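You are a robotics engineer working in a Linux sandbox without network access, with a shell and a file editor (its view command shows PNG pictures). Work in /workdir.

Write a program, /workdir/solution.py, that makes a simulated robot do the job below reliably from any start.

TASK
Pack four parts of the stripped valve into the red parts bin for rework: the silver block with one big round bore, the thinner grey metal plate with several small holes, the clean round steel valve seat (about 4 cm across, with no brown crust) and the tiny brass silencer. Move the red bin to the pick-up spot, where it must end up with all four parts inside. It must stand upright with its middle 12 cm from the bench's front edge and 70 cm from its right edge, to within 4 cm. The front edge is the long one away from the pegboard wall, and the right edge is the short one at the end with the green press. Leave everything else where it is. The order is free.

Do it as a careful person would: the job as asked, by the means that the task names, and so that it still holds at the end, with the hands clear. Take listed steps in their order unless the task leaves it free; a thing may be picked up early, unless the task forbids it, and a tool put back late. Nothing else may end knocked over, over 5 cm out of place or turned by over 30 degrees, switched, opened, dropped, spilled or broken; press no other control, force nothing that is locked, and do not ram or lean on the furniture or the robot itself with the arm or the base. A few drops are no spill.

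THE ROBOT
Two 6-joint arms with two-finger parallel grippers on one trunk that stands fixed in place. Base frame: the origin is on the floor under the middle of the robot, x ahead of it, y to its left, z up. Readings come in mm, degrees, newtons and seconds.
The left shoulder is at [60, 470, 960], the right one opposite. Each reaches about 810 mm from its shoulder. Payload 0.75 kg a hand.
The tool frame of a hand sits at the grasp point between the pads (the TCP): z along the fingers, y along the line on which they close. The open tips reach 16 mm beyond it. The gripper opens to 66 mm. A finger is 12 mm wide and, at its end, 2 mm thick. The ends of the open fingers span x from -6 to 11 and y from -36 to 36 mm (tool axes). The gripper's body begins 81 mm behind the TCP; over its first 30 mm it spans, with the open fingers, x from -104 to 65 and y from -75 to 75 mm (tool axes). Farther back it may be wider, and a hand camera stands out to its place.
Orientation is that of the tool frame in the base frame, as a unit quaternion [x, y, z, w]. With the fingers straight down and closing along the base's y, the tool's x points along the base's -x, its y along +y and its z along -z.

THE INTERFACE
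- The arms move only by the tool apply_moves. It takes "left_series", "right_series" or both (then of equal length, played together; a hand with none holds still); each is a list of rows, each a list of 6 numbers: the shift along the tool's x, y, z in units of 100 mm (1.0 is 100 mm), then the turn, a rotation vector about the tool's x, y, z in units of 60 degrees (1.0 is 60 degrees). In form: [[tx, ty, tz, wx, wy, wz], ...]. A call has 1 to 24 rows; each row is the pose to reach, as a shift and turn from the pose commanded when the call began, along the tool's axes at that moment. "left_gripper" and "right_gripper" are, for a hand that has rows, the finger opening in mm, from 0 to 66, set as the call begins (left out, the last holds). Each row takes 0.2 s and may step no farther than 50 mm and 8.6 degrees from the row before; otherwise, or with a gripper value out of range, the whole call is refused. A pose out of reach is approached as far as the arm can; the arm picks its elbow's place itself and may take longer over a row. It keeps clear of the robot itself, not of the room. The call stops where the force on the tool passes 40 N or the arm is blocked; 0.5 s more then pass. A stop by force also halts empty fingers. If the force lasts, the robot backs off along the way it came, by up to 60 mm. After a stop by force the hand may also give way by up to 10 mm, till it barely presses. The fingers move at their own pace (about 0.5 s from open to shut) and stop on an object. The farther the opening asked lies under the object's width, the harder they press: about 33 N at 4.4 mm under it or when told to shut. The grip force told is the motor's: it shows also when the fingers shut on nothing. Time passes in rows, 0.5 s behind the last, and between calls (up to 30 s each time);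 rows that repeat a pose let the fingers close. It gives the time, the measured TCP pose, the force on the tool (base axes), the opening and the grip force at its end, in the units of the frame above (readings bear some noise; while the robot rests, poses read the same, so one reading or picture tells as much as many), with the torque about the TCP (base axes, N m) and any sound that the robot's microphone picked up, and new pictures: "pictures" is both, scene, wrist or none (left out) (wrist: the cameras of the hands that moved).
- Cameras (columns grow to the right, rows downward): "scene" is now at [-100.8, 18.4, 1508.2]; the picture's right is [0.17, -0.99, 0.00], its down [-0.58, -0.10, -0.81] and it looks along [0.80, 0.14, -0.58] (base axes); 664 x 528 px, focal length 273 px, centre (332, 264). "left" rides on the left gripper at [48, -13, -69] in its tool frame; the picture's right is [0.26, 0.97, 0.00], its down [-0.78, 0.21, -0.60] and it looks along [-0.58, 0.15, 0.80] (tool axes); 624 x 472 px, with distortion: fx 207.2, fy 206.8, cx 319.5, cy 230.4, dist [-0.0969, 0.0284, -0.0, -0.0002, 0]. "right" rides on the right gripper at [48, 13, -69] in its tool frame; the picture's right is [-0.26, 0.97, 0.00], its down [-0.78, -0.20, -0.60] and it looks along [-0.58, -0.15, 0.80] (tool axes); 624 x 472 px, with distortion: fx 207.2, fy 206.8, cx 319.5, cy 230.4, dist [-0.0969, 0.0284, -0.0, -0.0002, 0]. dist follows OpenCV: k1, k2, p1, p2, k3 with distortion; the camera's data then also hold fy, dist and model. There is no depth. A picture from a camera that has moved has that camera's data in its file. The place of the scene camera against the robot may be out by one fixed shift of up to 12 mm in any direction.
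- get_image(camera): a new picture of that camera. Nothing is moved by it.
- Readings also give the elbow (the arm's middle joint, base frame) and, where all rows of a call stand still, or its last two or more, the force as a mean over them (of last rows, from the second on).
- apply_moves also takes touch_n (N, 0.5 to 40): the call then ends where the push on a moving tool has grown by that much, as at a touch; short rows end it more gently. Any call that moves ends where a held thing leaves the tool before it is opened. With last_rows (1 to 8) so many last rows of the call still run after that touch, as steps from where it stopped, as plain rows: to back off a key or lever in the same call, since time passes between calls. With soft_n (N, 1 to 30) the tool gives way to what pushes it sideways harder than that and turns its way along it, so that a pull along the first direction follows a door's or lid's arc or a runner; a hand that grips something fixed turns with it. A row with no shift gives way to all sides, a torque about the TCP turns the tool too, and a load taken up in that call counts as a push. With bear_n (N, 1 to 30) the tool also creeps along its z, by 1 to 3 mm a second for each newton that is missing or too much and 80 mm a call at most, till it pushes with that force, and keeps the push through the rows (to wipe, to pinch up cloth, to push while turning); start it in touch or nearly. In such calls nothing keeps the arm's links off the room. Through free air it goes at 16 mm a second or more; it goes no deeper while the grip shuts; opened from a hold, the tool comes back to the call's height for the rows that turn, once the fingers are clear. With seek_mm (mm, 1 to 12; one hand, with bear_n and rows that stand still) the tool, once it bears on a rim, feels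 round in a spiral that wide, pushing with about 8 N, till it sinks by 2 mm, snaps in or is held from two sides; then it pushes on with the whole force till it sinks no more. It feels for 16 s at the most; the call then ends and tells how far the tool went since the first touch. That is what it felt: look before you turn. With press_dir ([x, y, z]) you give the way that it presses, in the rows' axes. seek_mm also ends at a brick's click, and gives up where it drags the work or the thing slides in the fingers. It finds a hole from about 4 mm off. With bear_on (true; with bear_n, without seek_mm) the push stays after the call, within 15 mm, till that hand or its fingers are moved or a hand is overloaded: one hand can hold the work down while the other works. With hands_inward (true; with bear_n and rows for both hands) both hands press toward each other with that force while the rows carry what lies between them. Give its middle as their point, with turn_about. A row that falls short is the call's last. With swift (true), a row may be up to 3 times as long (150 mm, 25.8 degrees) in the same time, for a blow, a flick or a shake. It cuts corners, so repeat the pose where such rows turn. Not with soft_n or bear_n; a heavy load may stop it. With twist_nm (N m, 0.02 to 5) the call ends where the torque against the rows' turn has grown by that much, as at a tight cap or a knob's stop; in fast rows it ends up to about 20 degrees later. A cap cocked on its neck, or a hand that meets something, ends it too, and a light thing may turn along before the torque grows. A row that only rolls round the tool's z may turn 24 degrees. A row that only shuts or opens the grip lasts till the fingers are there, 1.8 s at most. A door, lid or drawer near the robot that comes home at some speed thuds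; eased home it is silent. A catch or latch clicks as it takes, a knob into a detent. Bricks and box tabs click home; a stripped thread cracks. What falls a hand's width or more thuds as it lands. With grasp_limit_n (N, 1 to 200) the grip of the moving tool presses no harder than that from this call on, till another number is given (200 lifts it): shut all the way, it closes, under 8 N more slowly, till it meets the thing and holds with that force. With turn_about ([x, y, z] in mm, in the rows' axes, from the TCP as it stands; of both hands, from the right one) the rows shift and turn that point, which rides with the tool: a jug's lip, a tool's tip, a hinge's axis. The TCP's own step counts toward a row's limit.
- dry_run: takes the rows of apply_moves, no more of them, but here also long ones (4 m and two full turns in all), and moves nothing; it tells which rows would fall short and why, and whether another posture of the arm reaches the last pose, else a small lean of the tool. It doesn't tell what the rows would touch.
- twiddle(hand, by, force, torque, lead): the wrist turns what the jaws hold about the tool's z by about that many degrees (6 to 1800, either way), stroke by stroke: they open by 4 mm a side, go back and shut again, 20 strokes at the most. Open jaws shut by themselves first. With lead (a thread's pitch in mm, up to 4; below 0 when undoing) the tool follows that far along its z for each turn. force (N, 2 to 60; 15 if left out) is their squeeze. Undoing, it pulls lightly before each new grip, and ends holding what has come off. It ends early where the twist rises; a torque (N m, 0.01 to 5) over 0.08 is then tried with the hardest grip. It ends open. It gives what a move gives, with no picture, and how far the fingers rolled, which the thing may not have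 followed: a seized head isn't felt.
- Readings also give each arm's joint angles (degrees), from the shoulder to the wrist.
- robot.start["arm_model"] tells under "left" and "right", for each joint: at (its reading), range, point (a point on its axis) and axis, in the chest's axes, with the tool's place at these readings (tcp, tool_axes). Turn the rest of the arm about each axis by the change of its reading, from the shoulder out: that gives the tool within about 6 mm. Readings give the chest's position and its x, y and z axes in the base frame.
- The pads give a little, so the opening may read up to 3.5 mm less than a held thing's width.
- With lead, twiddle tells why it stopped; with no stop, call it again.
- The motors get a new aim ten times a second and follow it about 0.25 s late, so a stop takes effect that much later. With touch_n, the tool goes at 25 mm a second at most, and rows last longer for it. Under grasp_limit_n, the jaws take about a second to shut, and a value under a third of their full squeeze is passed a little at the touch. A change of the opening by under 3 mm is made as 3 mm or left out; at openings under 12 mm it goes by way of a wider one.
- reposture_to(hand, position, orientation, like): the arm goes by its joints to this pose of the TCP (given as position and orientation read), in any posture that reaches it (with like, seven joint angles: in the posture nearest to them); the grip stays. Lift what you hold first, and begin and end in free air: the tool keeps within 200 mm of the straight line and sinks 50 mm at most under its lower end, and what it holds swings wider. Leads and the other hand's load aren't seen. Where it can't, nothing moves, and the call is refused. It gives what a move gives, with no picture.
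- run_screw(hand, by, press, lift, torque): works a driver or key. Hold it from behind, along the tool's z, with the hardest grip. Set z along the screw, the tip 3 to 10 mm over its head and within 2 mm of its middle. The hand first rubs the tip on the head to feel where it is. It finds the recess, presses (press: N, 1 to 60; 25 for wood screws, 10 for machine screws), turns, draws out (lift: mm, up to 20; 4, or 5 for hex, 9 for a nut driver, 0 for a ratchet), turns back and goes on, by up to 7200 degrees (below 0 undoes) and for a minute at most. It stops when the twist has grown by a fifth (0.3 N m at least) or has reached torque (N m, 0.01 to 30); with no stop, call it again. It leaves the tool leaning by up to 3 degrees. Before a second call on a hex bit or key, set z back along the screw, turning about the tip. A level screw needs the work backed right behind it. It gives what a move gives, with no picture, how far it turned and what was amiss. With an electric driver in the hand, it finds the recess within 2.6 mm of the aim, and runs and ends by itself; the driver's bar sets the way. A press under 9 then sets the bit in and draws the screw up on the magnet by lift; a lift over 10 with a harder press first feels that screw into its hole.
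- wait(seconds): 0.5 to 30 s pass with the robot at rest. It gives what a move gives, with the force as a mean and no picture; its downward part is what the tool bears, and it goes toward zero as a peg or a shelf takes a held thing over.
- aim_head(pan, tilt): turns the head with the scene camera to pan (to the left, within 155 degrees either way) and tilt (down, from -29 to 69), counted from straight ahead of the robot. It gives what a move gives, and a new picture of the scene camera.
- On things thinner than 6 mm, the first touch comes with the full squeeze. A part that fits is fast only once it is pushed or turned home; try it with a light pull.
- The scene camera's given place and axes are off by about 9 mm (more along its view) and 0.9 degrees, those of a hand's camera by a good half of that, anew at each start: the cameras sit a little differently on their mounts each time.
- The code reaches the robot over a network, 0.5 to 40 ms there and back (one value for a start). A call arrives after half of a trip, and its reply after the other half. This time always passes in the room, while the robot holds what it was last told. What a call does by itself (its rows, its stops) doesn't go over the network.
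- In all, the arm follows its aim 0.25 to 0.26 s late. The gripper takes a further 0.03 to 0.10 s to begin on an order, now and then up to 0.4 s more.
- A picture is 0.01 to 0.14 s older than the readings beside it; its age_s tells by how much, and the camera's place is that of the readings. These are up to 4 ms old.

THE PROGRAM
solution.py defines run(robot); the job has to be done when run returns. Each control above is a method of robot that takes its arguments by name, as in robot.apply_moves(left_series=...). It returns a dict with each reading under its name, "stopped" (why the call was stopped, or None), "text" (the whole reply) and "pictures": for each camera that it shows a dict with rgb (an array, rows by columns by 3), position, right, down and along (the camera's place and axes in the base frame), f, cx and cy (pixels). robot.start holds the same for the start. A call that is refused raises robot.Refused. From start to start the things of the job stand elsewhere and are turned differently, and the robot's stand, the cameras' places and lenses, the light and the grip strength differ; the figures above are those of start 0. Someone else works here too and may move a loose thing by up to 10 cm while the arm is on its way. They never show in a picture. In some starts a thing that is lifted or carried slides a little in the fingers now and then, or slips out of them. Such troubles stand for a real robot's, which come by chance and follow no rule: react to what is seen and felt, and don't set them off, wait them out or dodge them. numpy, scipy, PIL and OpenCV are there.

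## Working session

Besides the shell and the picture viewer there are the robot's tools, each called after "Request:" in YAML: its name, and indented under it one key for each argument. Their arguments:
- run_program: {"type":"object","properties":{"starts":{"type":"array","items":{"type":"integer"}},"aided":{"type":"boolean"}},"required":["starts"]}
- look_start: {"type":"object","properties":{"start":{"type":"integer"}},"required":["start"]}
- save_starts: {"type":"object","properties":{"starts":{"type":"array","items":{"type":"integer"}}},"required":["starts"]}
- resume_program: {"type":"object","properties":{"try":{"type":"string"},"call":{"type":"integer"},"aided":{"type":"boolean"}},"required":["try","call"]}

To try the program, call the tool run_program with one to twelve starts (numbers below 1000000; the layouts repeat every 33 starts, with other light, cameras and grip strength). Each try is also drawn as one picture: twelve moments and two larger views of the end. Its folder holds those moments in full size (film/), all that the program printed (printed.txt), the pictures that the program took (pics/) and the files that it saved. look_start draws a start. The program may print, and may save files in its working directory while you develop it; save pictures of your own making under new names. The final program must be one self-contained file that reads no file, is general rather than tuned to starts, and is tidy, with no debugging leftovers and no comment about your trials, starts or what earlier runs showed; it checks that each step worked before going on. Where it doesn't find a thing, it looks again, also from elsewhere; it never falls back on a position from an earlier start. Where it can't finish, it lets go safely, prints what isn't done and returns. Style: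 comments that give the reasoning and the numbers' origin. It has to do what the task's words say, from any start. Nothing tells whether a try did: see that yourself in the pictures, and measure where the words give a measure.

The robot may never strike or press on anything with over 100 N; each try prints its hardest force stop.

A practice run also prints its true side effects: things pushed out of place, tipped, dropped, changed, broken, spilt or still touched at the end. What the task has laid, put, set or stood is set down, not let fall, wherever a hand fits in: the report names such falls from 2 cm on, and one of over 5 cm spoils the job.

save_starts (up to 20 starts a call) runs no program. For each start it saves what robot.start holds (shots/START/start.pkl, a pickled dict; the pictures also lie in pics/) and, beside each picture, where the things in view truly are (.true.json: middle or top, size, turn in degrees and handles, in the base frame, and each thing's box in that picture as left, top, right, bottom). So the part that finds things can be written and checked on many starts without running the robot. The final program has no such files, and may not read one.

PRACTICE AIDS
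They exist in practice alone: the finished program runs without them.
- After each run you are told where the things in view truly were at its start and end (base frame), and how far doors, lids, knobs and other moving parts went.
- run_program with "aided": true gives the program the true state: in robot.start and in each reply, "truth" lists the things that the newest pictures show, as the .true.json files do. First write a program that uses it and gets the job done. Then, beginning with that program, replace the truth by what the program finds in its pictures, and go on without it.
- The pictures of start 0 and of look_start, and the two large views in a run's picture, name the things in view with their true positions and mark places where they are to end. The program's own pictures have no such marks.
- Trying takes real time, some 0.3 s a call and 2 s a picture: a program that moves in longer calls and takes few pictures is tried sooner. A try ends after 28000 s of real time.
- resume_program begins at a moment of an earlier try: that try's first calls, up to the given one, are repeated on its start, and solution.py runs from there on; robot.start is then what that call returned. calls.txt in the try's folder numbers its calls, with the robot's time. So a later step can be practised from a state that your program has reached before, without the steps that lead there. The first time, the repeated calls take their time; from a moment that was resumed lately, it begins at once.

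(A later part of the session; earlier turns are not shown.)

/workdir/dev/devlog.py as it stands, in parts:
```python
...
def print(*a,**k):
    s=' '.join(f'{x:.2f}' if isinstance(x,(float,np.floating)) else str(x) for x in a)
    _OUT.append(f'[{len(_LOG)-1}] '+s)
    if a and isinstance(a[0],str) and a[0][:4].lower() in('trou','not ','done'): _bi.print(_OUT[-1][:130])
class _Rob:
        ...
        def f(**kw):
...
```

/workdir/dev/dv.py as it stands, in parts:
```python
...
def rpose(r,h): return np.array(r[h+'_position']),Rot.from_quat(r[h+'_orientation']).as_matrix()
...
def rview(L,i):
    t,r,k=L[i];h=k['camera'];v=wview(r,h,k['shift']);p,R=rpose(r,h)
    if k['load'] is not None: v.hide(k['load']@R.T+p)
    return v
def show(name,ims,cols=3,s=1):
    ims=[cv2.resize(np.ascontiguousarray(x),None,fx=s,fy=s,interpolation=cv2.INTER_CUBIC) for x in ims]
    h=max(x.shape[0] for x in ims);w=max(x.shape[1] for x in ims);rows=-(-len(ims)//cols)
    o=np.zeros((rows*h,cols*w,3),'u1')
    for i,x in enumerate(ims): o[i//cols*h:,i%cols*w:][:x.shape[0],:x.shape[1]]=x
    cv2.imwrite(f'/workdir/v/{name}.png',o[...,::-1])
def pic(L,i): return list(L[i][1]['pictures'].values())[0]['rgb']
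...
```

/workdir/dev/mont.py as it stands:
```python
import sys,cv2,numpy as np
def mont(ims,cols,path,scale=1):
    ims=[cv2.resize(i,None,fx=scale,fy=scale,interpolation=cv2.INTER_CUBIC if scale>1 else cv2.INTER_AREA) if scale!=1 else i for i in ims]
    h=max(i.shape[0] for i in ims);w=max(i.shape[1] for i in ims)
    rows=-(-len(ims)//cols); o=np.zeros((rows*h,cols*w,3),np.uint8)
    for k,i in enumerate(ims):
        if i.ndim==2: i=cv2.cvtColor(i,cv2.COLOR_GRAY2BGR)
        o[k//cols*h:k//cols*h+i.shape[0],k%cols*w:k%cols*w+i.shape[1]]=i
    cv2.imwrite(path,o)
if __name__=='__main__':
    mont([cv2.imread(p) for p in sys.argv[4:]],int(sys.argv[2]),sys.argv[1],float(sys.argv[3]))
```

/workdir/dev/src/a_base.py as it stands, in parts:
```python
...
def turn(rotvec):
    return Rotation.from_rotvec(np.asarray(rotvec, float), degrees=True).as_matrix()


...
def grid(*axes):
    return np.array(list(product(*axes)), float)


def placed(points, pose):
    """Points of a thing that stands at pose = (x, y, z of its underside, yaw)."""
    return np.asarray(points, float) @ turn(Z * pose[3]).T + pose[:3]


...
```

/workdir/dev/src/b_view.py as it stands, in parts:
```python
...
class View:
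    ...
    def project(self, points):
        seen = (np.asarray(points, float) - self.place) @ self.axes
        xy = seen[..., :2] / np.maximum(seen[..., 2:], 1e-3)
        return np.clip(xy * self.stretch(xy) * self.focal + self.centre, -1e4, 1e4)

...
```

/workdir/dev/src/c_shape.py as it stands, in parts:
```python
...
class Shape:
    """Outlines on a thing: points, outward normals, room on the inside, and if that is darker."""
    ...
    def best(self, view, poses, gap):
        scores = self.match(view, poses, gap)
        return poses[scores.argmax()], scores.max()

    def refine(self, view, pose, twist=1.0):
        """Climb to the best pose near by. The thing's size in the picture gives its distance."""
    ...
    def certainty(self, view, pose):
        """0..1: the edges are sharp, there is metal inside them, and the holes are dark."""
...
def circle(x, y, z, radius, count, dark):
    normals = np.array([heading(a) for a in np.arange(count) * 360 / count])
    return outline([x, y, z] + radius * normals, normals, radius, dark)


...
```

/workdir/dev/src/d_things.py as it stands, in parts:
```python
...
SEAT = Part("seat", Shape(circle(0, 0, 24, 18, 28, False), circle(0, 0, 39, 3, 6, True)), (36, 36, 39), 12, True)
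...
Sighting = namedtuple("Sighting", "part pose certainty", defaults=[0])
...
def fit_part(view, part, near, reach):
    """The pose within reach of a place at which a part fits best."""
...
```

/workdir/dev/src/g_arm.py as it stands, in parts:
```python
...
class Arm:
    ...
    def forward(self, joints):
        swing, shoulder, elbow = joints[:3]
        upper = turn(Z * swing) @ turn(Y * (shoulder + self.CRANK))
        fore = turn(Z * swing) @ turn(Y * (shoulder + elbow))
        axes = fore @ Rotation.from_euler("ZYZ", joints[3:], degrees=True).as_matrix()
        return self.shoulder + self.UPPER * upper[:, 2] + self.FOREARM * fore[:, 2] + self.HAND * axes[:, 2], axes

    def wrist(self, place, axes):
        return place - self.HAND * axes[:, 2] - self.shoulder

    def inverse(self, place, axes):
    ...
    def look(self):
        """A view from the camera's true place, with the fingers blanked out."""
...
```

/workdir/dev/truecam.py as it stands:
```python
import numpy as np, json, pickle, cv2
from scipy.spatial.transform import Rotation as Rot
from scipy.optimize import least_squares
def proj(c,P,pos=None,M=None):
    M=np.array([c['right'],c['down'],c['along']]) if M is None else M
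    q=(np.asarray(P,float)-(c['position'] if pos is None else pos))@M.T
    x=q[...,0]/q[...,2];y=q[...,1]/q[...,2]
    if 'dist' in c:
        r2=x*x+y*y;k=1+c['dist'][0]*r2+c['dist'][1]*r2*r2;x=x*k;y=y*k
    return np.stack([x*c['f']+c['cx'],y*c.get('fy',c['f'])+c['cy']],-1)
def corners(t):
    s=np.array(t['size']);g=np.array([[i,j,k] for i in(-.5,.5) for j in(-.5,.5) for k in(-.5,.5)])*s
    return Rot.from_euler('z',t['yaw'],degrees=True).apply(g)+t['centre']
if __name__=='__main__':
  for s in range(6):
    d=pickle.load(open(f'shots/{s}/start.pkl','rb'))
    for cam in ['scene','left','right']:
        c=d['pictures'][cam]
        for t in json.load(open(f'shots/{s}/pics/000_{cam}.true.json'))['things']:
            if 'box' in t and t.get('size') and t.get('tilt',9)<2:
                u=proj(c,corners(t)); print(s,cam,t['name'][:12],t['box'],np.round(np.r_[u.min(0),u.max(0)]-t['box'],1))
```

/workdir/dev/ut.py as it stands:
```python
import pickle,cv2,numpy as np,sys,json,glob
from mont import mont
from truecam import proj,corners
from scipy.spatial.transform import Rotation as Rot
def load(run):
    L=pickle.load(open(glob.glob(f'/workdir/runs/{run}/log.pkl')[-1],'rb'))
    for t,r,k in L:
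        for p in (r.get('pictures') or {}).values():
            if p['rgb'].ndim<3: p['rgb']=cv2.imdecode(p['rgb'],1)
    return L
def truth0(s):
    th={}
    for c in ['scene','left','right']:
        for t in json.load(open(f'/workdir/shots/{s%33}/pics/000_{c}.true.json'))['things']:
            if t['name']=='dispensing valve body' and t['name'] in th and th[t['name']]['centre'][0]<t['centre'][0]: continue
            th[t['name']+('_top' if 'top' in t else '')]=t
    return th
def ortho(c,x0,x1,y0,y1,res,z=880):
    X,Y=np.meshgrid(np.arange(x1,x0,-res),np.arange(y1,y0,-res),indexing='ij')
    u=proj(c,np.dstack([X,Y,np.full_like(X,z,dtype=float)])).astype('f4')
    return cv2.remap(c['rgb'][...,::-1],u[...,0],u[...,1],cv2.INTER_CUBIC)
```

View /workdir/v/a.png

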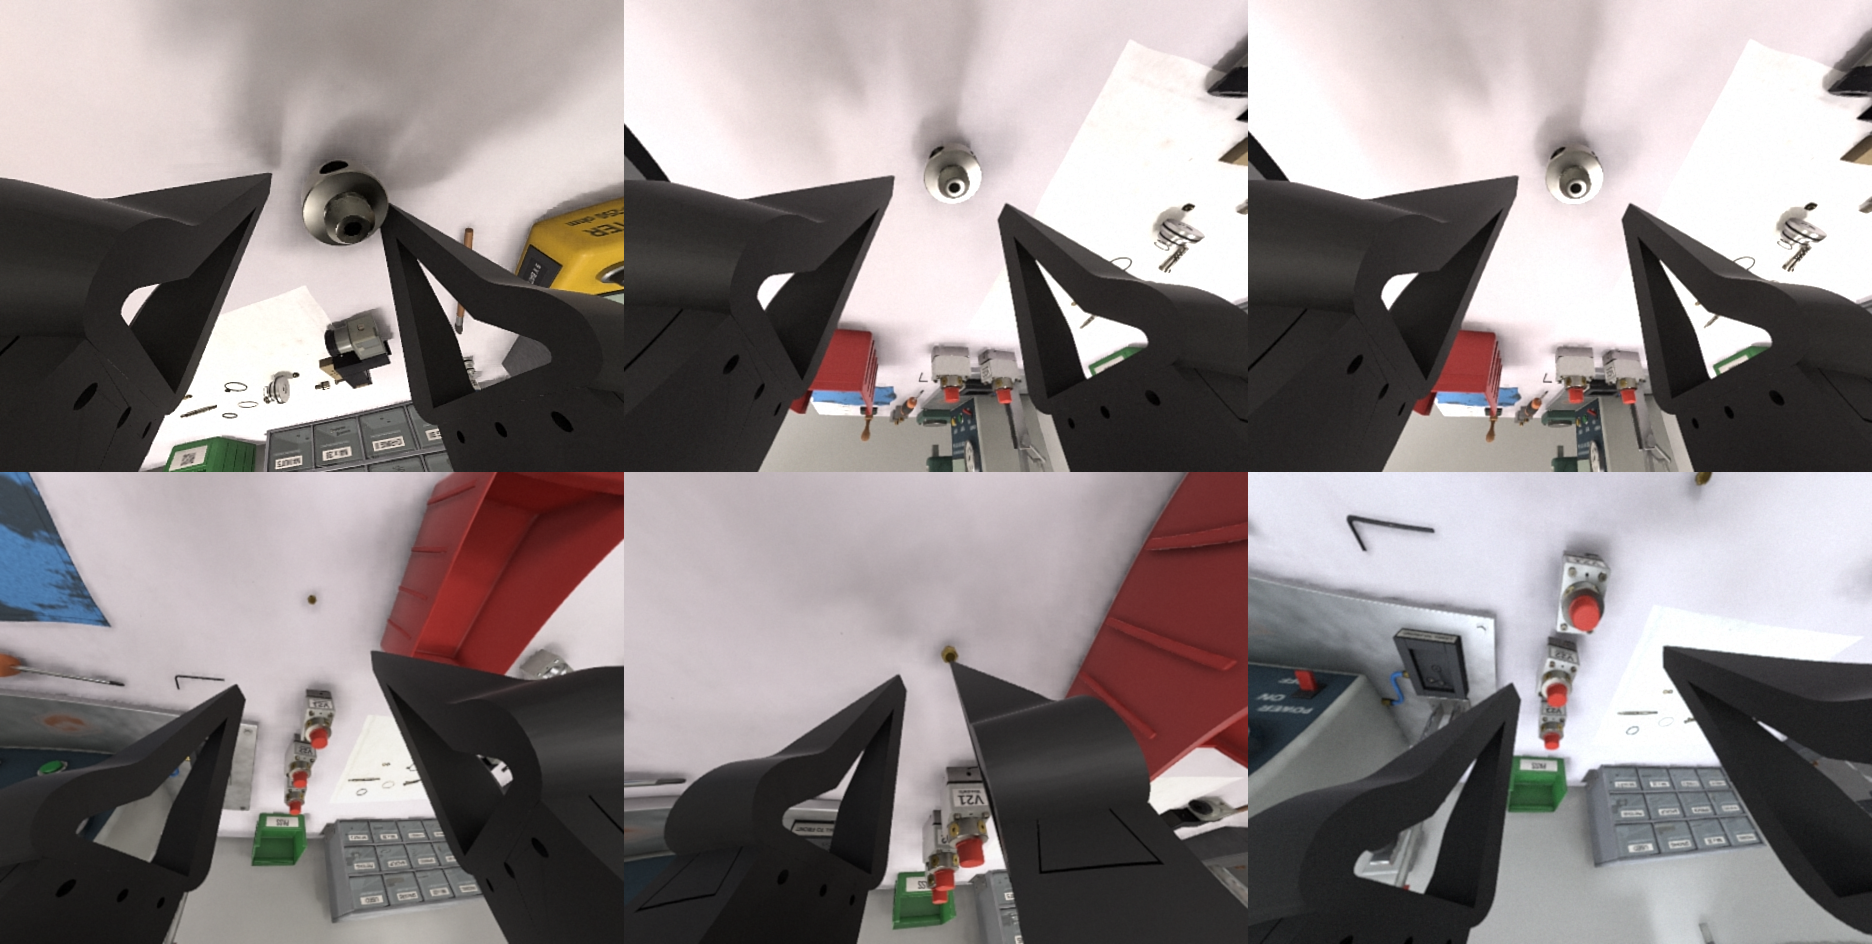

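```bash
cd /workdir; cd dev; cat > t2.py <<'E'
from dv import *
def jac(arm,q):
    p0,a0=arm.forward(q);J=[]
    for j in range(6):
        d=np.zeros(6);d[j]=.01;p,a=arm.forward(q+d)
        J.append(np.r_[(p-p0)/1000,Rotation.from_matrix(a@a0.T).as_rotvec()]/np.radians(.01))
    return np.array(J)
class LK: pass
def taus(r,h):
    lk=LK();lk.readings=r;arm=Arm(lk,h);q=arm.inverse(arm.place,arm.axes)
    return q,jac(arm,q)@np.r_[r[h+'_force'],r[h+'_ft_torque']]
if __name__=='__main__':
  np.set_printoptions(precision=2)
  L=load(sys.argv[1])
  for i in range(int(sys.argv[2]),int(sys.argv[3])):
    t,r,k=L[i];h='left' if 'left_series' in k or k.get('camera')=='left' else 'right'
    q,tau=taus(r,h);q0,_=taus(L[i-1][1],h)
    print(i,t[-14:],'z%.1f'%r[h+'_position'][2],'dq',(q-q0),'tau',tau,'Fz',r[h+'_force'][2])
E
python t2.py 014_start4 184 212
```

```text
184 ake/carry/move z921.4 dq [-0.09 -1.29 -2.54 -0.01  4.07  0.02] tau [ 0.42  3.29  1.31  0.14 -0.73 -0.01] Fz -8.5
185 ver/carry/move z993.4 dq [-0.01 -4.07 -8.41  0.11 12.38 -0.12] tau [ 0.04  3.22  2.34 -0.04 -0.29 -0.01] Fz -8.8
186 ver/carry/move z989.6 dq [-36.24  35.02 -57.21   0.77  22.67   0.05] tau [ 0.36 -1.63 -1.57  0.09 -0.82 -0.05] Fz 3.9
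187 and_over/creep z977.6 dq [ 0.22 -0.24  2.79 -0.53 -2.13  0.  ] tau [-0.09 -1.56 -5.52  0.09 -5.93 -0.06] Fz 4.2
188 and_over/creep z973.1 dq [ 0.07 -1.4   3.47 -0.21 -2.87  0.42] tau [-0.28 -2.29 -6.95  0.   -6.79 -0.04] Fz 5.7
189 and_over/creep z971.7 dq [ 0.14 -0.11  0.47 -0.36 -0.73 -0.07] tau [-0.49 -0.91 -4.12 -0.04 -4.22  0.04] Fz 2.8
190 and_over/creep z967.7 dq [-0.18 -0.04  0.85  0.22 -1.09 -0.31] tau [0.35 1.2  2.8  0.13 2.68 0.02] Fz -1.9
191 and_over/creep z965.7 dq [-0.01  0.96 -1.4  -0.12  1.12  0.22] tau [-0.11  4.68  7.42  0.05  5.81 -0.07] Fz -9.5
192 and_over/creep z955.9 dq [-0.03  0.01  1.88  0.25 -1.55 -0.  ] tau [ 0.24 -2.42 -3.61 -0.02 -2.57  0.04] Fz 4.9
193 and_over/creep z949.8 dq [ 0.14  0.02  1.12 -0.07 -1.29 -0.28] tau [-0.57 -2.47 -6.8  -0.07 -6.22  0.04] Fz 4.5
194 and_over/creep z942.8 dq [ 0.06 -0.24  1.78 -0.25 -1.51  0.45] tau [-0.16  0.68 -2.75  0.01 -3.5  -0.05] Fz -1.6
195 and_over/creep z943.7 dq [-0.33  0.15 -0.46  0.27 -0.81 -0.72] tau [ 0.57  3.92  7.15  0.14  5.61 -0.02] Fz -6.8
196 and_over/creep z941.9 dq [ 0.15  0.7  -0.96 -0.23  0.91  0.62] tau [ 0.02  2.71  5.67  0.09  4.75 -0.05] Fz -4.6
197 and_over/creep z948.3 dq [ 0.02  0.15 -1.5   0.03  1.61  0.02] tau [-0.35  3.45  6.02  0.    4.79 -0.05] Fz -6.3
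198 ver/carry/move z949.0 dq [-0.1   1.49 -2.93  0.04  1.33 -0.09] tau [-0.26  4.01  6.97  0.02  5.84  0.05] Fz -7.2
199 and_over/creep z943.8 dq [-0.01  0.58 -0.09  0.03 -0.24 -0.17] tau [-0.2  -2.73 -2.7  -0.09 -1.38  0.04] Fz 5.3
200 and_over/creep z941.8 dq [ 0.1   0.08  0.24 -0.18 -0.5   0.08] tau [-0.26 -2.91 -5.02  0.02 -4.14 -0.05] Fz 5.1
201 and_over/creep z930.0 dq [-0.04 -0.04  2.35  0.21 -1.87  0.14] tau [ 0.71  0.73 -1.59  0.2  -2.36 -0.02] Fz -1.9
202 and_over/creep z921.1 dq [ 0.09 -0.09  1.86 -0.14 -1.71  0.17] tau [-0.23 -2.46 -7.19  0.02 -6.66 -0.04] Fz 2.6
203 and_over/creep z916.0 dq [-0.01 -0.4   1.71 -0.03 -1.57 -0.09] tau [ 0.11 -2.28 -7.31  0.02 -6.74 -0.  ] Fz 1.9
204 and_over/creep z911.1 dq [-0.01 -0.33  1.55  0.   -1.58  0.08] tau [ 0.13 -2.35 -7.17  0.02 -6.39  0.06] Fz 1.9
205 and_over/creep z906.8 dq [-0.15  0.02  0.79  0.29 -0.95 -0.16] tau [ 0.23 -3.07 -3.98  0.12 -2.4  -0.03] Fz 4.8
206 and_over/creep z906.3 dq [ 0.1  -0.04  0.18 -0.11 -0.17 -0.06] tau [-0.38 -1.83 -1.29 -0.05 -0.15  0.01] Fz 3.7
207 and_over/creep z900.8 dq [ 0.12  0.63 -0.13 -0.4  -0.03  0.14] tau [-0.22 -0.49  1.44  0.05  2.01 -0.05] Fz 2.3
208 and_over/creep z900.6 dq [-0.1  -0.09  0.2   0.26 -0.51 -0.11] tau [-0.44 -7.62 -8.12 -0.26 -4.15  0.03] Fz 12.1
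209 and_over/creep z900.6 dq [-0.07 -0.39  0.74  0.15 -0.78 -0.01] tau [-0.23 -3.15  0.57 -0.1   2.31 -0.08] Fz 6.5
210 and_over/creep z901.0 dq [ 0.    0.5  -1.02 -0.01  1.24  0.09] tau [-0.22  2.99  6.29 -0.12  4.94 -0.03] Fz -3.3
211 er/let_go/grip z900.8 dq [ 0.05  0.05 -0.06 -0.25  0.04  0.06] tau [-0.59 -2.81 -4.23 -0.12 -2.81 -0.05] Fz 4.0
```

```bash
cd /workdir/dev; cat > t3.py <<'E'
from dv import *
class LK: pass
def track(L,h):
    lk=LK();lk.readings=L[0][1];arm=Arm(lk,h);p,R=rpose(L[0][1],h);out={};qp=arm.inverse(p,R)
    for i,(t,r,k) in enumerate(L):
        s=k.get(h+'_series')
        if s is None: continue
        p=p+R@np.array(s[-1][:3])*100;R=R@turn(np.array(s[-1][3:])*60)
        if r['stopped']: p,R=rpose(r,h)
        q=arm.inverse(*rpose(r,h));c=arm.inverse(p,R)
        out[i]=(t,q,q-qp,c-q,np.linalg.norm(arm.wrist(*rpose(r,h))),np.array(r[h+'_force']),rpose(r,h)[0]);qp=q
    return out
if __name__=='__main__':
  np.set_printoptions(precision=2)
  L=load(sys.argv[1]);o=track(L,sys.argv[2])
  for i in range(int(sys.argv[3]),int(sys.argv[4])):
    if i in o: t,q,dq,lead,span,F,p=o[i];print(i,t[-10:],'z%.1f'%p[2],'%.0f'%span,'dq',dq[[0,1,2,4]],'lead',lead[[0,1,2,4]],F.round())
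E
python t3.py 014_start4 right 483 516; python t3.py 014_start4 left 186 211
```

```text
483 ravel/move z976.8 572 dq [ 0.4  10.44 -2.74 -0.56] lead [0.27 0.43 0.02 0.01] [-13. -22.  -7.]
484 ravel/move z955.1 569 dq [ 0.06  1.48  1.53 -2.87] lead [ 0.39  0.51  0.64 -0.17] [2. 2. 6.]
486 /take/move z957.5 573 dq [-0.29  1.19 -2.58  1.66] lead [ 0.    0.31  0.14 -0.03] [-14. -21.  -6.]
487 take/creep z952.0 572 dq [-0.04  0.07  0.92 -0.74] lead [ 0.03 -1.73  1.46 -1.13] [10. 19.  3.]
488 take/creep z944.0 569 dq [-0.02 -0.08  1.67 -1.69] lead [ 0.03 -2.03  1.43 -1.1 ] [14. 22.  4.]
489 take/creep z936.0 566 dq [-0.    0.07  1.41 -1.59] lead [-0.   -2.33  1.4  -0.97] [13. 24.  3.]
490 take/creep z929.4 563 dq [ 0.02 -0.1   1.45 -1.45] lead [ 0.36 -2.32  1.07 -0.75] [16. 24.  1.]
491 take/creep z923.0 561 dq [ 0.   -0.02  1.27 -1.4 ] lead [ 0.37 -2.    0.7  -0.39] [12. 20.  0.]
492 take/creep z920.7 560 dq [ 0.09 -0.07  0.56 -0.69] lead [ 0.31 -0.21  0.76 -0.46] [1. 0. 2.]
493 take/creep z919.0 559 dq [-0.05  0.05  0.24 -0.34] lead [-0.09  0.11  0.82 -0.54] [1. 4. 6.]
494 take/creep z916.6 559 dq [-0.07  0.16  0.18 -0.39] lead [-0.09  0.38  0.83 -0.47] [2. 3. 6.]
495 take/creep z919.3 560 dq [ 0.02  0.03 -0.57  1.11] lead [-0.1   0.1   0.2  -0.12] [-12. -18.  -4.]
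496 /rise/move z1036.2 598 dq [ -0.21   1.88 -26.02  23.72] lead [ 0.05 -0.05  0.71 -0.46] [-16. -25. -12.]
497 ravel/move z1052.8 563 dq [  0.76 -15.76  24.57 -16.31] lead [ 0.34 -1.93  0.69 -0.25] [14. 22.  8.]
498 ew_of/grip z1052.9 563 dq [ 0.12  0.   -0.03  0.04] lead [ 0.22 -1.93  0.72 -0.29] [11. 17.  4.]
500 /take/grip z1053.3 563 dq [ 0.04 -0.04 -0.02  0.05] lead [ 0.18 -1.89  0.74 -0.35] [ 6. 10. -0.]
501 ravel/move z981.4 573 dq [-0.33 11.23 -5.6   1.69] lead [-0.03  0.08  0.65 -0.46] [-14. -23.  -7.]
502 ravel/move z954.6 569 dq [ 0.13  1.63  2.23 -3.54] lead [ 0.24  0.23  1.25 -0.77] [2. 2. 6.]
504 /take/move z957.8 573 dq [-0.53  0.73 -1.92  1.13] lead [-0.07  0.17  0.61 -0.36] [-14. -23.  -6.]
505 take/creep z949.8 570 dq [-0.04  0.13  1.29 -1.22] lead [-0.04  0.15  1.07 -0.51] [1. 4. 6.]
506 take/creep z942.3 568 dq [ 0.01  0.08  1.29 -1.11] lead [ 0.31 -1.33  0.88 -0.51] [11. 18.  4.]
507 take/creep z937.7 566 dq [ 0.1  -0.06  1.   -0.98] lead [ 0.24 -2.04  1.37 -1.08] [ 3.  2. -4.]
508 take/creep z930.9 564 dq [-0.11  0.05  1.22 -1.53] lead [-0.02 -2.3   1.48 -0.98] [14. 24.  2.]
509 take/creep z923.5 561 dq [ 0.11 -0.01  1.43 -1.41] lead [ 0.27 -1.4   0.86 -0.51] [11. 18.  3.]
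510 take/creep z918.9 559 dq [-0.12 -0.19  1.23 -1.3 ] lead [ 0.02 -0.13  0.44 -0.16] [ 5. 10.  4.]
511 take/creep z916.4 558 dq [ 0.1   0.06  0.37 -0.48] lead [ 0.32  0.15  0.43 -0.16] [-3. -8.  0.]
512 take/creep z914.5 558 dq [ 0.1   0.26 -0.11 -0.1 ] lead [ 0.22  0.27  0.81 -0.46] [-4. -7.  2.]
513 take/creep z910.5 557 dq [-0.11  0.22  0.38 -0.55] lead [-0.04  0.39  0.78 -0.4 ] [2. 3. 5.]
514 take/creep z907.8 557 dq [ 0.    0.17  0.21 -0.23] lead [ 0.27  0.46  0.71 -0.39] [1. 2. 6.]
186 carry/move z989.6 597 dq [-36.24  35.02 -57.21  22.67] lead [-0.1  -0.18  0.39 -0.2 ] [ 3. -5.  4.]
187 over/creep z977.6 595 dq [ 0.22 -0.24  2.79 -2.13] lead [ 0.33 -2.55  1.07 -0.71] [ 15. -27.   4.]
188 over/creep z973.1 591 dq [ 0.07 -1.4   3.47 -2.87] lead [ 0.37 -2.44  0.95 -0.7 ] [ 18. -31.   6.]
189 over/creep z971.7 590 dq [ 0.14 -0.11  0.47 -0.73] lead [ 0.27 -2.32  1.41 -0.92] [ 11. -20.   3.]
190 over/creep z967.7 589 dq [-0.18 -0.04  0.85 -1.09] lead [ 0.01  0.08 -0.27  0.06] [-6. 11. -2.]
191 over/creep z965.7 591 dq [-0.01  0.96 -1.4   1.12] lead [0.02 0.08 0.05 0.05] [-16.  27. -10.]
192 over/creep z955.9 589 dq [-0.03  0.01  1.88 -1.55] lead [-0.   -0.27  0.14  0.02] [  8. -12.   5.]
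193 over/creep z949.8 587 dq [ 0.14  0.02  1.12 -1.29] lead [ 0.25 -2.16  0.72 -0.35] [ 16. -29.   4.]
194 over/creep z942.8 585 dq [ 0.06 -0.24  1.78 -1.51] lead [ 0.2  -2.09  0.19 -0.15] [  9. -16.  -2.]
195 over/creep z943.7 586 dq [-0.33  0.15 -0.46 -0.81] lead [-0.01  0.07 -0.07 -0.04] [-14.  26.  -7.]
196 over/creep z941.9 587 dq [ 0.15  0.7  -0.96  0.91] lead [ 0.21  0.68 -0.94  0.7 ] [-13.  22.  -5.]
197 over/creep z948.3 589 dq [ 0.02  0.15 -1.5   1.61] lead [ 0.2   0.36 -0.69  0.52] [-14.  22.  -6.]
198 carry/move z949.0 592 dq [-0.1   1.49 -2.93  1.33] lead [-0.09  0.88 -1.54  0.95] [-16.  27.  -7.]
199 over/creep z943.8 592 dq [-0.01  0.58 -0.09 -0.24] lead [ 0.19 -0.06  0.65 -0.33] [ 4. -8.  5.]
200 over/creep z941.8 592 dq [ 0.1   0.08  0.24 -0.5 ] lead [ 0.21 -2.02  2.07 -1.27] [ 11. -20.   5.]
201 over/creep z930.0 589 dq [-0.04 -0.04  2.35 -1.87] lead [-0.12 -2.03  0.79 -0.37] [  7. -10.  -2.]
202 over/creep z921.1 587 dq [ 0.09 -0.09  1.86 -1.71] lead [ 0.16 -2.54  1.   -0.54] [ 17. -31.   3.]
203 over/creep z916.0 585 dq [-0.01 -0.4   1.71 -1.57] lead [-0.   -2.73  1.34 -0.9 ] [ 18. -31.   2.]
204 over/creep z911.1 582 dq [-0.01 -0.33  1.55 -1.58] lead [-0.2  -2.61  1.13 -0.67] [ 17. -29.   2.]
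205 over/creep z906.8 581 dq [-0.15  0.02  0.79 -0.95] lead [-0.07 -0.56  0.79 -0.3 ] [  7. -12.   5.]
206 over/creep z906.3 581 dq [ 0.1  -0.04  0.18 -0.17] lead [ 0.25 -0.08  0.76 -0.42] [ 1. -3.  4.]
207 over/creep z900.8 581 dq [ 0.12  0.63 -0.13 -0.03] lead [ 0.17 -0.22  0.93 -0.59] [-5.  7.  2.]
208 over/creep z900.6 581 dq [-0.1  -0.09  0.2  -0.51] lead [-0.17 -0.87  1.76 -1.21] [ 11. -21.  12.]
209 over/creep z900.6 580 dq [-0.07 -0.39  0.74 -0.78] lead [-0.11  0.67  1.14 -0.75] [-7. 11.  6.]
210 over/creep z901.0 581 dq [ 0.    0.5  -1.02  1.24] lead [-0.12 -0.06  0.71 -0.31] [-14.  23.  -3.]
```

```bash
cd /workdir/dev; cat > t4.py <<'E'
from dv import *
class LK: pass
def push(r,h):
    lk=LK();lk.readings=r;arm=Arm(lk,h);w=arm.wrist(arm.place,arm.axes);side=np.cross(w,Z);side/=np.linalg.norm(side)
    F=np.array(r[h+'_force']);T=np.array(r[h+'_ft_torque'])
    return np.cross(w/1000,F)@side,(np.cross((arm.place-arm.shoulder)/1000,F)+T)@side,np.linalg.norm(w)
for run in sys.argv[1:]:
    L=load(run);seq=[]
    for i,(t,r,k) in enumerate(L+[('',{},{})]):
        if t.endswith('creep'):
            h='left' if 'left_series' in k else 'right'
            seq.append((push(r,h),L[i-1][1][h+'_position'][2]-r[h+'_position'][2] if h+'_position' in L[i-1][1] else 0));tt=t;hh=h
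        elif seq:
            print(run[-2:],i,tt[-16:-6],hh[0],'%.0f'%seq[-1][0][2],'max early %.1f'%max([0]+[s[0][0] for s in seq[:-5]]),'|',' '.join('%.1f(%.0f)'%(s[0][0],s[1]) for s in seq[-5:]));seq=[]
E
python t4.py 014_start1 014_start4 014_start2
```

```text
t1 39 move_bin r 506 max early 2.4 | 2.0(6) 2.2(4) 2.0(5) 2.4(3) 2.3(5)
t1 55 move_bin r 400 max early 0.0 | 1.8(5) 3.7(3) 6.6(0) 8.9(0) 2.5(-0)
t1 79 fetch/take r 576 max early 1.8 | -2.0(4) -2.7(6) -1.6(2) 5.9(0) 2.3(-0)
t1 111 fetch/pack r 379 max early 2.2 | 1.9(6) 4.1(3) 7.2(1) 8.0(0) 2.0(-0)
t1 135 move_bin r 391 max early 2.3 | 1.5(6) 1.3(5) 1.5(5) 1.6(4) 1.8(4)
t1 154 move_bin r 403 max early 1.4 | 0.3(5) 3.7(3) 6.8(0) 9.2(0) 2.6(-0)
t1 180 fetch/take l 494 max early 2.4 | 2.1(6) 2.5(4) 2.6(6) 1.9(6) 1.7(4)
t1 187 /hand_over l 593 max early 0.0 | -4.5(11) 0.2(-0)
t1 197 hand_over l 581 max early 0.9 | -3.5(4) -0.2(8) -0.8(-0) 5.1(1) 0.9(-1)
t1 219 fetch/take r 558 max early 2.7 | 0.6(10) 1.4(4) 2.3(3) -1.7(0) 3.1(4)
t1 250 fetch/pack r 423 max early 2.3 | 1.6(5) 2.9(4) 6.1(1) 9.3(0) 2.8(0)
t1 278 fetch/take l 555 max early 1.5 | 1.7(2) 1.9(5) -1.4(0) 2.4(10) -2.8(3)
t1 288 /hand_over l 573 max early 2.1 | 0.2(11) -4.2(6) -2.6(0) 5.1(0) 1.3(-0)
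t1 313 fetch/take r 566 max early 2.7 | 0.9(2) 2.9(3) 1.8(6) 2.5(-0) -2.9(4)
t1 343 fetch/pack r 381 max early 1.8 | 1.4(6) 3.7(3) 8.0(0) 11.6(-0) 4.0(-0)
t1 374 fetch/take l 510 max early 2.6 | 2.5(3) 2.5(6) 1.6(6) 2.2(4) 1.8(4)
t1 399 fetch/take l 512 max early 2.7 | 2.5(4) 2.4(5) 2.7(6) 2.3(4) 2.3(5)
t1 409 /hand_over l 578 max early 2.9 | -0.7(7) -1.9(4) 0.8(0) 5.4(0) 1.5(-0)
t1 432 fetch/take r 567 max early 0.6 | 1.6(-0) 2.2(4) -3.8(10) -3.6(5) -2.3(8)
t1 460 fetch/pack r 357 max early 1.6 | 1.2(4) 1.5(4) 4.2(2) 6.8(1) 3.2(-0)
t1 470 fetch/pack r 348 max early 1.4 | 1.7(6) 3.4(4) 4.3(1) 7.5(0) 2.4(0)
t4 43 move_bin r 514 max early 2.9 | 1.8(4) 2.3(4) 1.8(5) 2.9(4) 2.8(4)
t4 63 move_bin r 547 max early 0.1 | 0.2(3) -0.8(4) 5.9(0) 3.8(0) 1.5(-2)
t4 85 fetch/take r 473 max early 2.3 | 2.6(5) 2.3(5) 5.6(2) 9.0(0) 3.1(-0)
t4 117 fetch/pack r 549 max early 2.5 | 2.8(5) 5.7(3) 7.4(-0) 6.6(0) 1.9(-0)
t4 141 move_bin r 546 max early 2.9 | -2.0(7) 0.5(5) -2.6(5) -0.2(2) 1.1(4)
t4 159 move_bin r 408 max early 1.5 | 1.1(5) 1.3(5) 4.3(2) 7.4(0) 2.2(0)
t4 182 fetch/take l 438 max early 2.2 | 1.9(5) 2.2(4) 2.1(5) 2.0(5) 1.8(4)
t4 198 /hand_over l 589 max early 1.5 | -3.7(6) -4.2(7) 1.7(-1) 2.0(2) 1.3(-6)
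t4 211 hand_over l 581 max early 1.3 | 1.7(0) 2.5(6) 3.5(0) 5.5(0) 2.0(-0)
t4 232 fetch/take r 555 max early 2.3 | 1.9(8) 2.3(3) 2.5(6) 2.6(3) 2.7(4)
t4 263 hand_over r 560 max early 2.4 | 2.4(3) 3.6(3) 7.1(0) 6.4(-0) 2.5(-0)
t4 288 fetch/take r 558 max early 0.0 | -3.0(8) -4.3(8) -1.6(3) 1.8(3) 2.3(3)
t4 316 fetch/pack r 376 max early 2.1 | 1.9(5) 1.8(5) 5.9(1) 8.4(0) 1.6(0)
t4 340 fetch/take l 341 max early 1.7 | 1.6(5) 1.8(5) 1.4(5) 1.9(4) 1.6(4)
t4 348 /hand_over l 582 max early 0.0 | -4.5(14) -3.5(2) 2.7(0) 1.5(-3)
t4 370 fetch/take r 560 max early 0.0 | -4.1(7) -2.3(5) 2.2(1) 3.0(2) 0.6(-1)
t4 391 fetch/take r 561 max early 2.8 | 2.2(6) 1.7(4) 1.8(4) 2.0(2) 2.4(4)
t4 420 fetch/pack r 408 max early 2.0 | 2.0(4) 2.4(5) 4.5(1) 7.4(1) 2.1(-0)
t4 448 fetch/take l 498 max early 2.0 | 2.4(4) 2.3(6) 2.3(6) 1.7(4) 2.1(4)
t4 475 /hand_over l 583 max early 2.1 | 2.3(8) -3.5(5) 3.6(0) 4.0(-0) 0.7(-1)
t4 496 fetch/take r 560 max early 0.0 | -3.6(6) 1.2(2) 2.3(2) 2.5(2) 1.4(-3)
t4 515 fetch/take r 557 max early 2.4 | 0.4(5) 1.4(2) 2.3(2) 2.4(4) 3.0(3)
t4 547 hand_over r 559 max early 2.0 | 1.8(4) 2.1(5) 1.3(1) 6.4(0) 2.3(-0)
t4 573 fetch/take r 561 max early 1.0 | 2.2(3) 1.7(6) 2.6(2) 2.6(6) 2.3(4)
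t4 576 fetch/take r 562 max early 0.0 | -3.6(7)
t4 608 hand_over r 560 max early 2.0 | 0.7(9) 1.0(4) 2.3(2) 5.7(0) 0.4(-0)
t4 634 fetch/take r 560 max early 1.5 | 2.3(2) 2.9(4) 2.6(4) 2.0(6) 1.8(2)
t2 40 move_bin r 561 max early 1.5 | 1.8(3) 2.5(4) -2.4(8) -3.0(4) -3.0(7)
t2 59 move_bin r 327 max early 0.6 | 1.1(6) 0.8(5) 4.5(2) 6.5(0) 1.5(-0)
t2 92 move_bin r 329 max early 1.6 | 1.5(6) 1.2(6) 1.7(4) 1.3(6) 1.4(3)
t2 110 move_bin r 338 max early 1.4 | 1.3(5) 1.1(5) 4.2(2) 6.9(0) 1.5(-0)
t2 132 fetch/take r 542 max early 2.8 | 1.7(2) 2.3(4) 4.6(2) 8.2(0) 3.4(0)
t2 161 fetch/pack r 390 max early 2.2 | 2.0(5) 2.1(5) 5.8(1) 9.3(0) 2.7(-0)
t2 185 move_bin r 340 max early 1.9 | 1.6(5) 1.5(4) 1.7(6) 1.6(4) 1.8(6)
t2 203 move_bin r 378 max early 1.3 | 1.2(5) 2.7(3) 6.3(1) 8.4(0) 2.6(-0)
t2 226 fetch/take l 377 max early 1.9 | 2.1(5) 1.9(5) 1.8(6) 2.0(4) 1.9(3)
t2 252 fetch/take l 398 max early 1.8 | 2.0(5) 2.0(5) 1.8(5) 1.8(5) 2.0(3)
t2 267 /hand_over l 579 max early 0.0 | -0.9(4) 0.1(4) 4.0(0) 6.9(0) 1.8(-0)
t2 290 fetch/take r 548 max early 1.8 | -3.1(5) -3.8(6) 1.5(5) 1.0(3) 1.7(2)
t2 320 hand_over r 556 max early 2.0 | 1.8(5) 2.2(5) 5.6(1) 8.0(0) 2.9(-0)
t2 345 fetch/take r 549 max early 2.3 | -0.2(6) 2.3(3) 2.1(5) 2.5(4) 2.1(5)
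t2 375 hand_over r 557 max early 2.5 | 1.5(5) 1.5(8) 5.0(1) 6.2(0) 2.1(0)
t2 400 fetch/take r 551 max early 2.3 | -3.8(10) 2.1(0) 2.6(4) 2.9(7) -1.5(1)
t2 432 fetch/pack r 392 max early 2.2 | 1.8(5) 2.6(4) 6.3(0) 8.8(0) 2.3(-0)
t2 457 fetch/take l 409 max early 2.1 | 2.1(5) 2.0(4) 2.2(5) 2.0(5) 1.7(4)
t2 466 /hand_over l 580 max early 0.0 | -4.7(12) -4.3(5) 3.7(0) 3.0(-0) 1.0(-4)
t2 487 fetch/take r 549 max early 1.2 | 1.8(4) 2.4(2) 2.0(5) 2.3(5) -3.1(7)
t2 517 fetch/pack r 400 max early 1.9 | 1.4(4) 3.6(3) 7.4(0) 9.7(0) 2.4(0)
```

```bash
cd /workdir/dev; cat > t1.py <<'E'
from dv import *
ims=[]
for run,i in [('014_start1',374),('014_start1',399),('014_start1',432),('014_start1',439),('014_start2',527),('014_start2',532),('014_start4',448),('014_start4',515),('014_start4',523),('014_start4',485)]:
    L=load(run);v=rview(L,i);r=L[i][1];h=L[i][2]['camera'];p,R=rpose(r,h)
    c=v.project(p+R@[2,0,14 if i!=527 else 170]).astype(int) if i not in(532,485) else v.project(p+R@[2,0,50]).astype(int)
    im=pic(L,i)[max(c[1]-65,0):c[1]+65,c[0]-65:c[0]+65];ims.append(im)
show('a',ims,5,3)
E
python t1.py; python - <<'E'
import sys;sys.path.insert(0,'/workdir/dev')
from ut import *
print(sorted({tuple(truth0(s)['workbench top_top']['top'][:2]) for s in range(33)}))
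E
```

```text
[(530.0, 50.0), (530.0, 100.0), (530.0, 150.0), (580.0, 0.0), (580.0, 50.0), (580.0, 100.0), (580.0, 150.0), (630.0, 100.0), (630.0, 150.0)]
```

View /workdir/v/a.png

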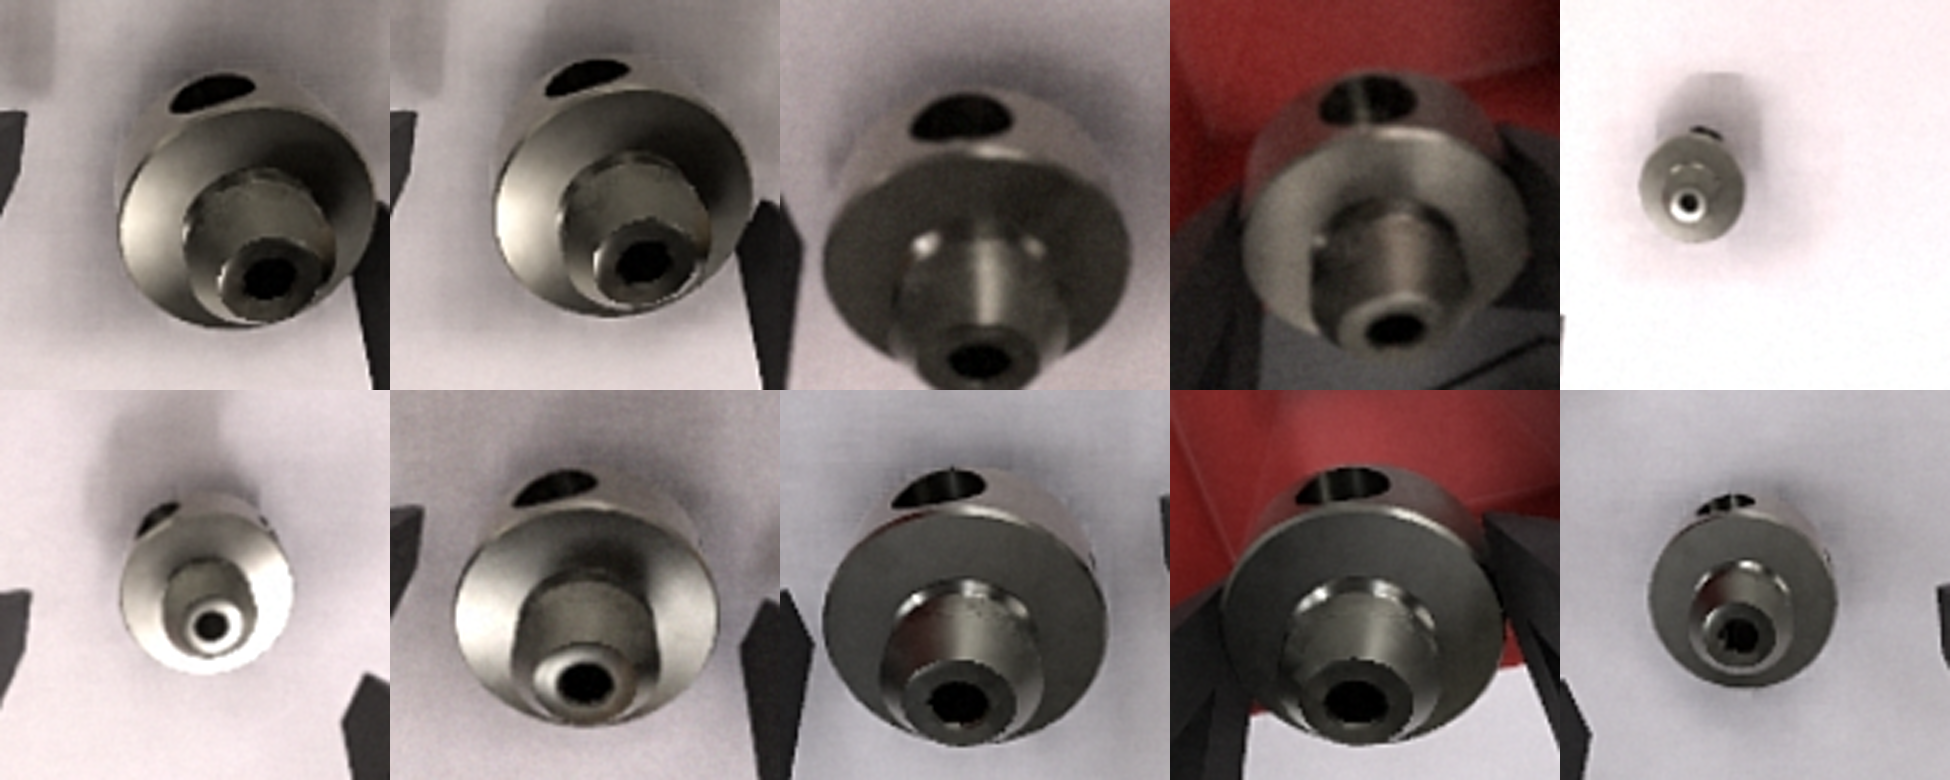

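```bash
cd /workdir/dev; cat > t_seat.py <<'E'
from dv import *
import pickle
def data():
    out=[]
    for d in sorted(glob.glob('/workdir/runs/*/out.txt')):
        run=d.split('/')[-2];idx=[];last=None
        for l in open(d):
            w=l.split()
            if len(w)>2 and w[1] in('sight','fetch'): last=w[2]
            if len(w)>2 and last=='seat' and w[1] in('sight','slid'): idx.append((int(w[0][1:-1]),w[1]))
        if not idx: continue
        L=load(run)
        for i,kind in idx:
            v=rview(L,i);r=L[i][1];h=L[i][2]['camera'];p,R=rpose(r,h)
            depth=28 if kind=='slid' else (p[2]-880)/-R[2,2]
            out.append((run,i,kind,v,np.r_[p+R@[2,0,depth],0]))
    return out
def draw(v,part,pose):
    c=v.project(placed([0,0,26],pose)).astype(int);s=3;im=cv2.resize(cv2.getRectSubPix(v.rgb.astype('u1'),(110,110),(c[0]+.5,c[1]+.5)),None,fx=s,fy=s,interpolation=cv2.INTER_CUBIC)
    for u in v.project(placed(part.look.points,pose)): cv2.circle(im,tuple(((u-c+54+.5)*s).astype(int)),1,(0,255,0),-1)
    return im
def fit2(view,part,near,reach):
    wide=np.arange(-reach,reach+1,1.5)
    pose,_=part.look.best(view,np.r_[near[:3],0]+grid(wide,wide,[-5,0,5],[0]),2)
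    pose=part.look.refine(view,pose,0)
    return Sighting(part,pose,part.look.certainty(view,pose))
if __name__=='__main__':
    D=data();ims=[]
    S2=SEAT._replace(look=Shape(circle(0,0,24,18,28,False),circle(0,0,39,3,12,True)))
    for run,i,kind,v,near in D:
        a=fit_part(v,SEAT,near,12);b=fit2(v,S2,near,12)
        print(run,i,kind,a.pose-near,'%.2f'%a.certainty,'|',b.pose-near,'%.2f'%b.certainty);ims.append(draw(v,S2,b.pose))
    show('a',ims,6)
E
python t_seat.py
```

```text
012_start9 446 sight [-2.7 -1.5 -2.7  0. ] 0.96 | [-2.7 -1.5 -2.9  0. ] 0.96
012_start9 461 sight [ 0.5 -1.6 -3.5  0. ] 0.83 | [ 1.2 -1.5 -4.6  0. ] 0.77
012_start9 464 sight [ 0.3 -1.  -3.6  0. ] 0.85 | [-0.4 -1.1 -3.   0. ] 0.88
012_start9 488 sight [  4.8 -16.    1.    0. ] 0.01 | [ 12.  -12.7   4.    0. ] 0.02
013_start1 388 sight [0.  9.8 0.  0. ] 1.00 | [ 0.   9.7 -0.3  0. ] 1.00
013_start1 391 sight [-0.7 -0.1  2.7  0. ] 0.98 | [-0.1  0.9 -1.3  0. ] 0.93
013_start1 404 sight [-0.1  4.3 -1.   0. ] 0.79 | [ 0.4  4.4 -1.7  0. ] 0.77
013_start1 408 sight [-1.5 -0.1  4.   0. ] 0.80 | [0.2 0.9 0.  0. ] 0.80
013_start1 431 sight [3.1 0.5 1.2 0. ] 0.99 | [3.1 0.4 1.2 0. ] 0.99
013_start1 445 sight [2.6 0.6 2.  0. ] 0.85 | [ 1.8 -1.   1.   0. ] 0.86
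014_start1 357 sight [-1.  10.3  0.   0. ] 0.99 | [-0.5 11.  -2.   0. ] 0.99
014_start1 362 sight [ 0.5 -0.3  1.4  0. ] 0.99 | [ 0.4 -0.1  1.7  0. ] 0.99
014_start1 374 sight [1.3 6.1 1.4 0. ] 0.73 | [ 4.6  7.9 -6.6  0. ] 0.71
014_start1 384 sight [-2.6 11.1 -1.   0. ] 1.00 | [-2.9 12.1 -2.6  0. ] 0.99
014_start1 387 sight [0.8 0.7 1.  0. ] 0.98 | [0.8 0.8 0.7 0. ] 0.99
014_start1 399 sight [-1.9  3.8  2.1  0. ] 0.86 | [ 2.1  6.  -5.7  0. ] 0.74
014_start1 421 sight [ 2.1 -1.7  1.5  0. ] 0.98 | [ 2.4 -1.7  1.1  0. ] 0.99
014_start1 432 sight [3.3 1.9 1.4 0. ] 0.78 | [2.3 0.2 0.4 0. ] 0.76
014_start1 439 slid [ 5.  -0.3  3.3  0. ] 0.61 | [ 4.  -0.5  2.6  0. ] 0.56
014_start2 532 sight [ 2.7 -1.4  2.8  0. ] 0.90 | [ 2.7 -1.4  2.7  0. ] 0.90
014_start2 541 sight [ 1.6 -2.3  2.4  0. ] 0.93 | [ 1.6 -2.2  2.7  0. ] 0.93
014_start2 551 sight [ -3.8   2.5 -15.4   0. ] 0.54 | [ 2.1 -1.9  3.4  0. ] 0.89
014_start4 434 sight [ 0.6 -1.8 -1.4  0. ] 0.94 | [ 0.6 -1.8 -1.7  0. ] 0.90
014_start4 448 sight [-0.2 -0.6 -1.2  0. ] 0.74 | [-0.2 -0.6 -1.2  0. ] 0.75
014_start4 485 sight [ 5.1  0.4 -0.3  0. ] 1.00 | [ 4.9  0.4 -0.3  0. ] 0.99
014_start4 503 sight [ 4.5 -0.1 -0.6  0. ] 0.96 | [ 4.3 -0.4 -0.1  0. ] 0.95
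014_start4 515 sight [2.3 0.5 0.8 0. ] 0.90 | [ 3.1  0.5 -1.5  0. ] 0.89
014_start4 523 slid [ 1.7  1.6 -1.5  0. ] 0.68 | [-0.9 -3.   5.   0. ] 0.69
014_start4 561 sight [ 4.8 -1.4 -1.8  0. ] 0.95 | [ 4.  -1.8 -0.4  0. ] 0.95
014_start4 573 sight [ 0.6 -1.1  0.4  0. ] 0.86 | [ 0.6 -1.1  0.3  0. ] 0.86
014_start4 576 sight [-0.2  0.4  0.9  0. ] 0.92 | [ 0.4  0.2 -0.5  0. ] 0.89
014_start4 584 slid [ 0.8 -1.1  1.3  0. ] 0.69 | [-1.6 -4.2  5.8  0. ] 0.69
014_start4 622 sight [ 4.8 -0.1  0.3  0. ] 0.96 | [ 4.9  0.  -0.   0. ] 0.96
014_start4 634 sight [ 1.8 -1.1  0.2  0. ] 0.88 | [ 1.7 -1.  -0.1  0. ] 0.89
014_start4 641 slid [ 0.1 -3.7  1.3  0. ] 0.69 | [-0.9 -3.4  4.8  0. ] 0.67
```

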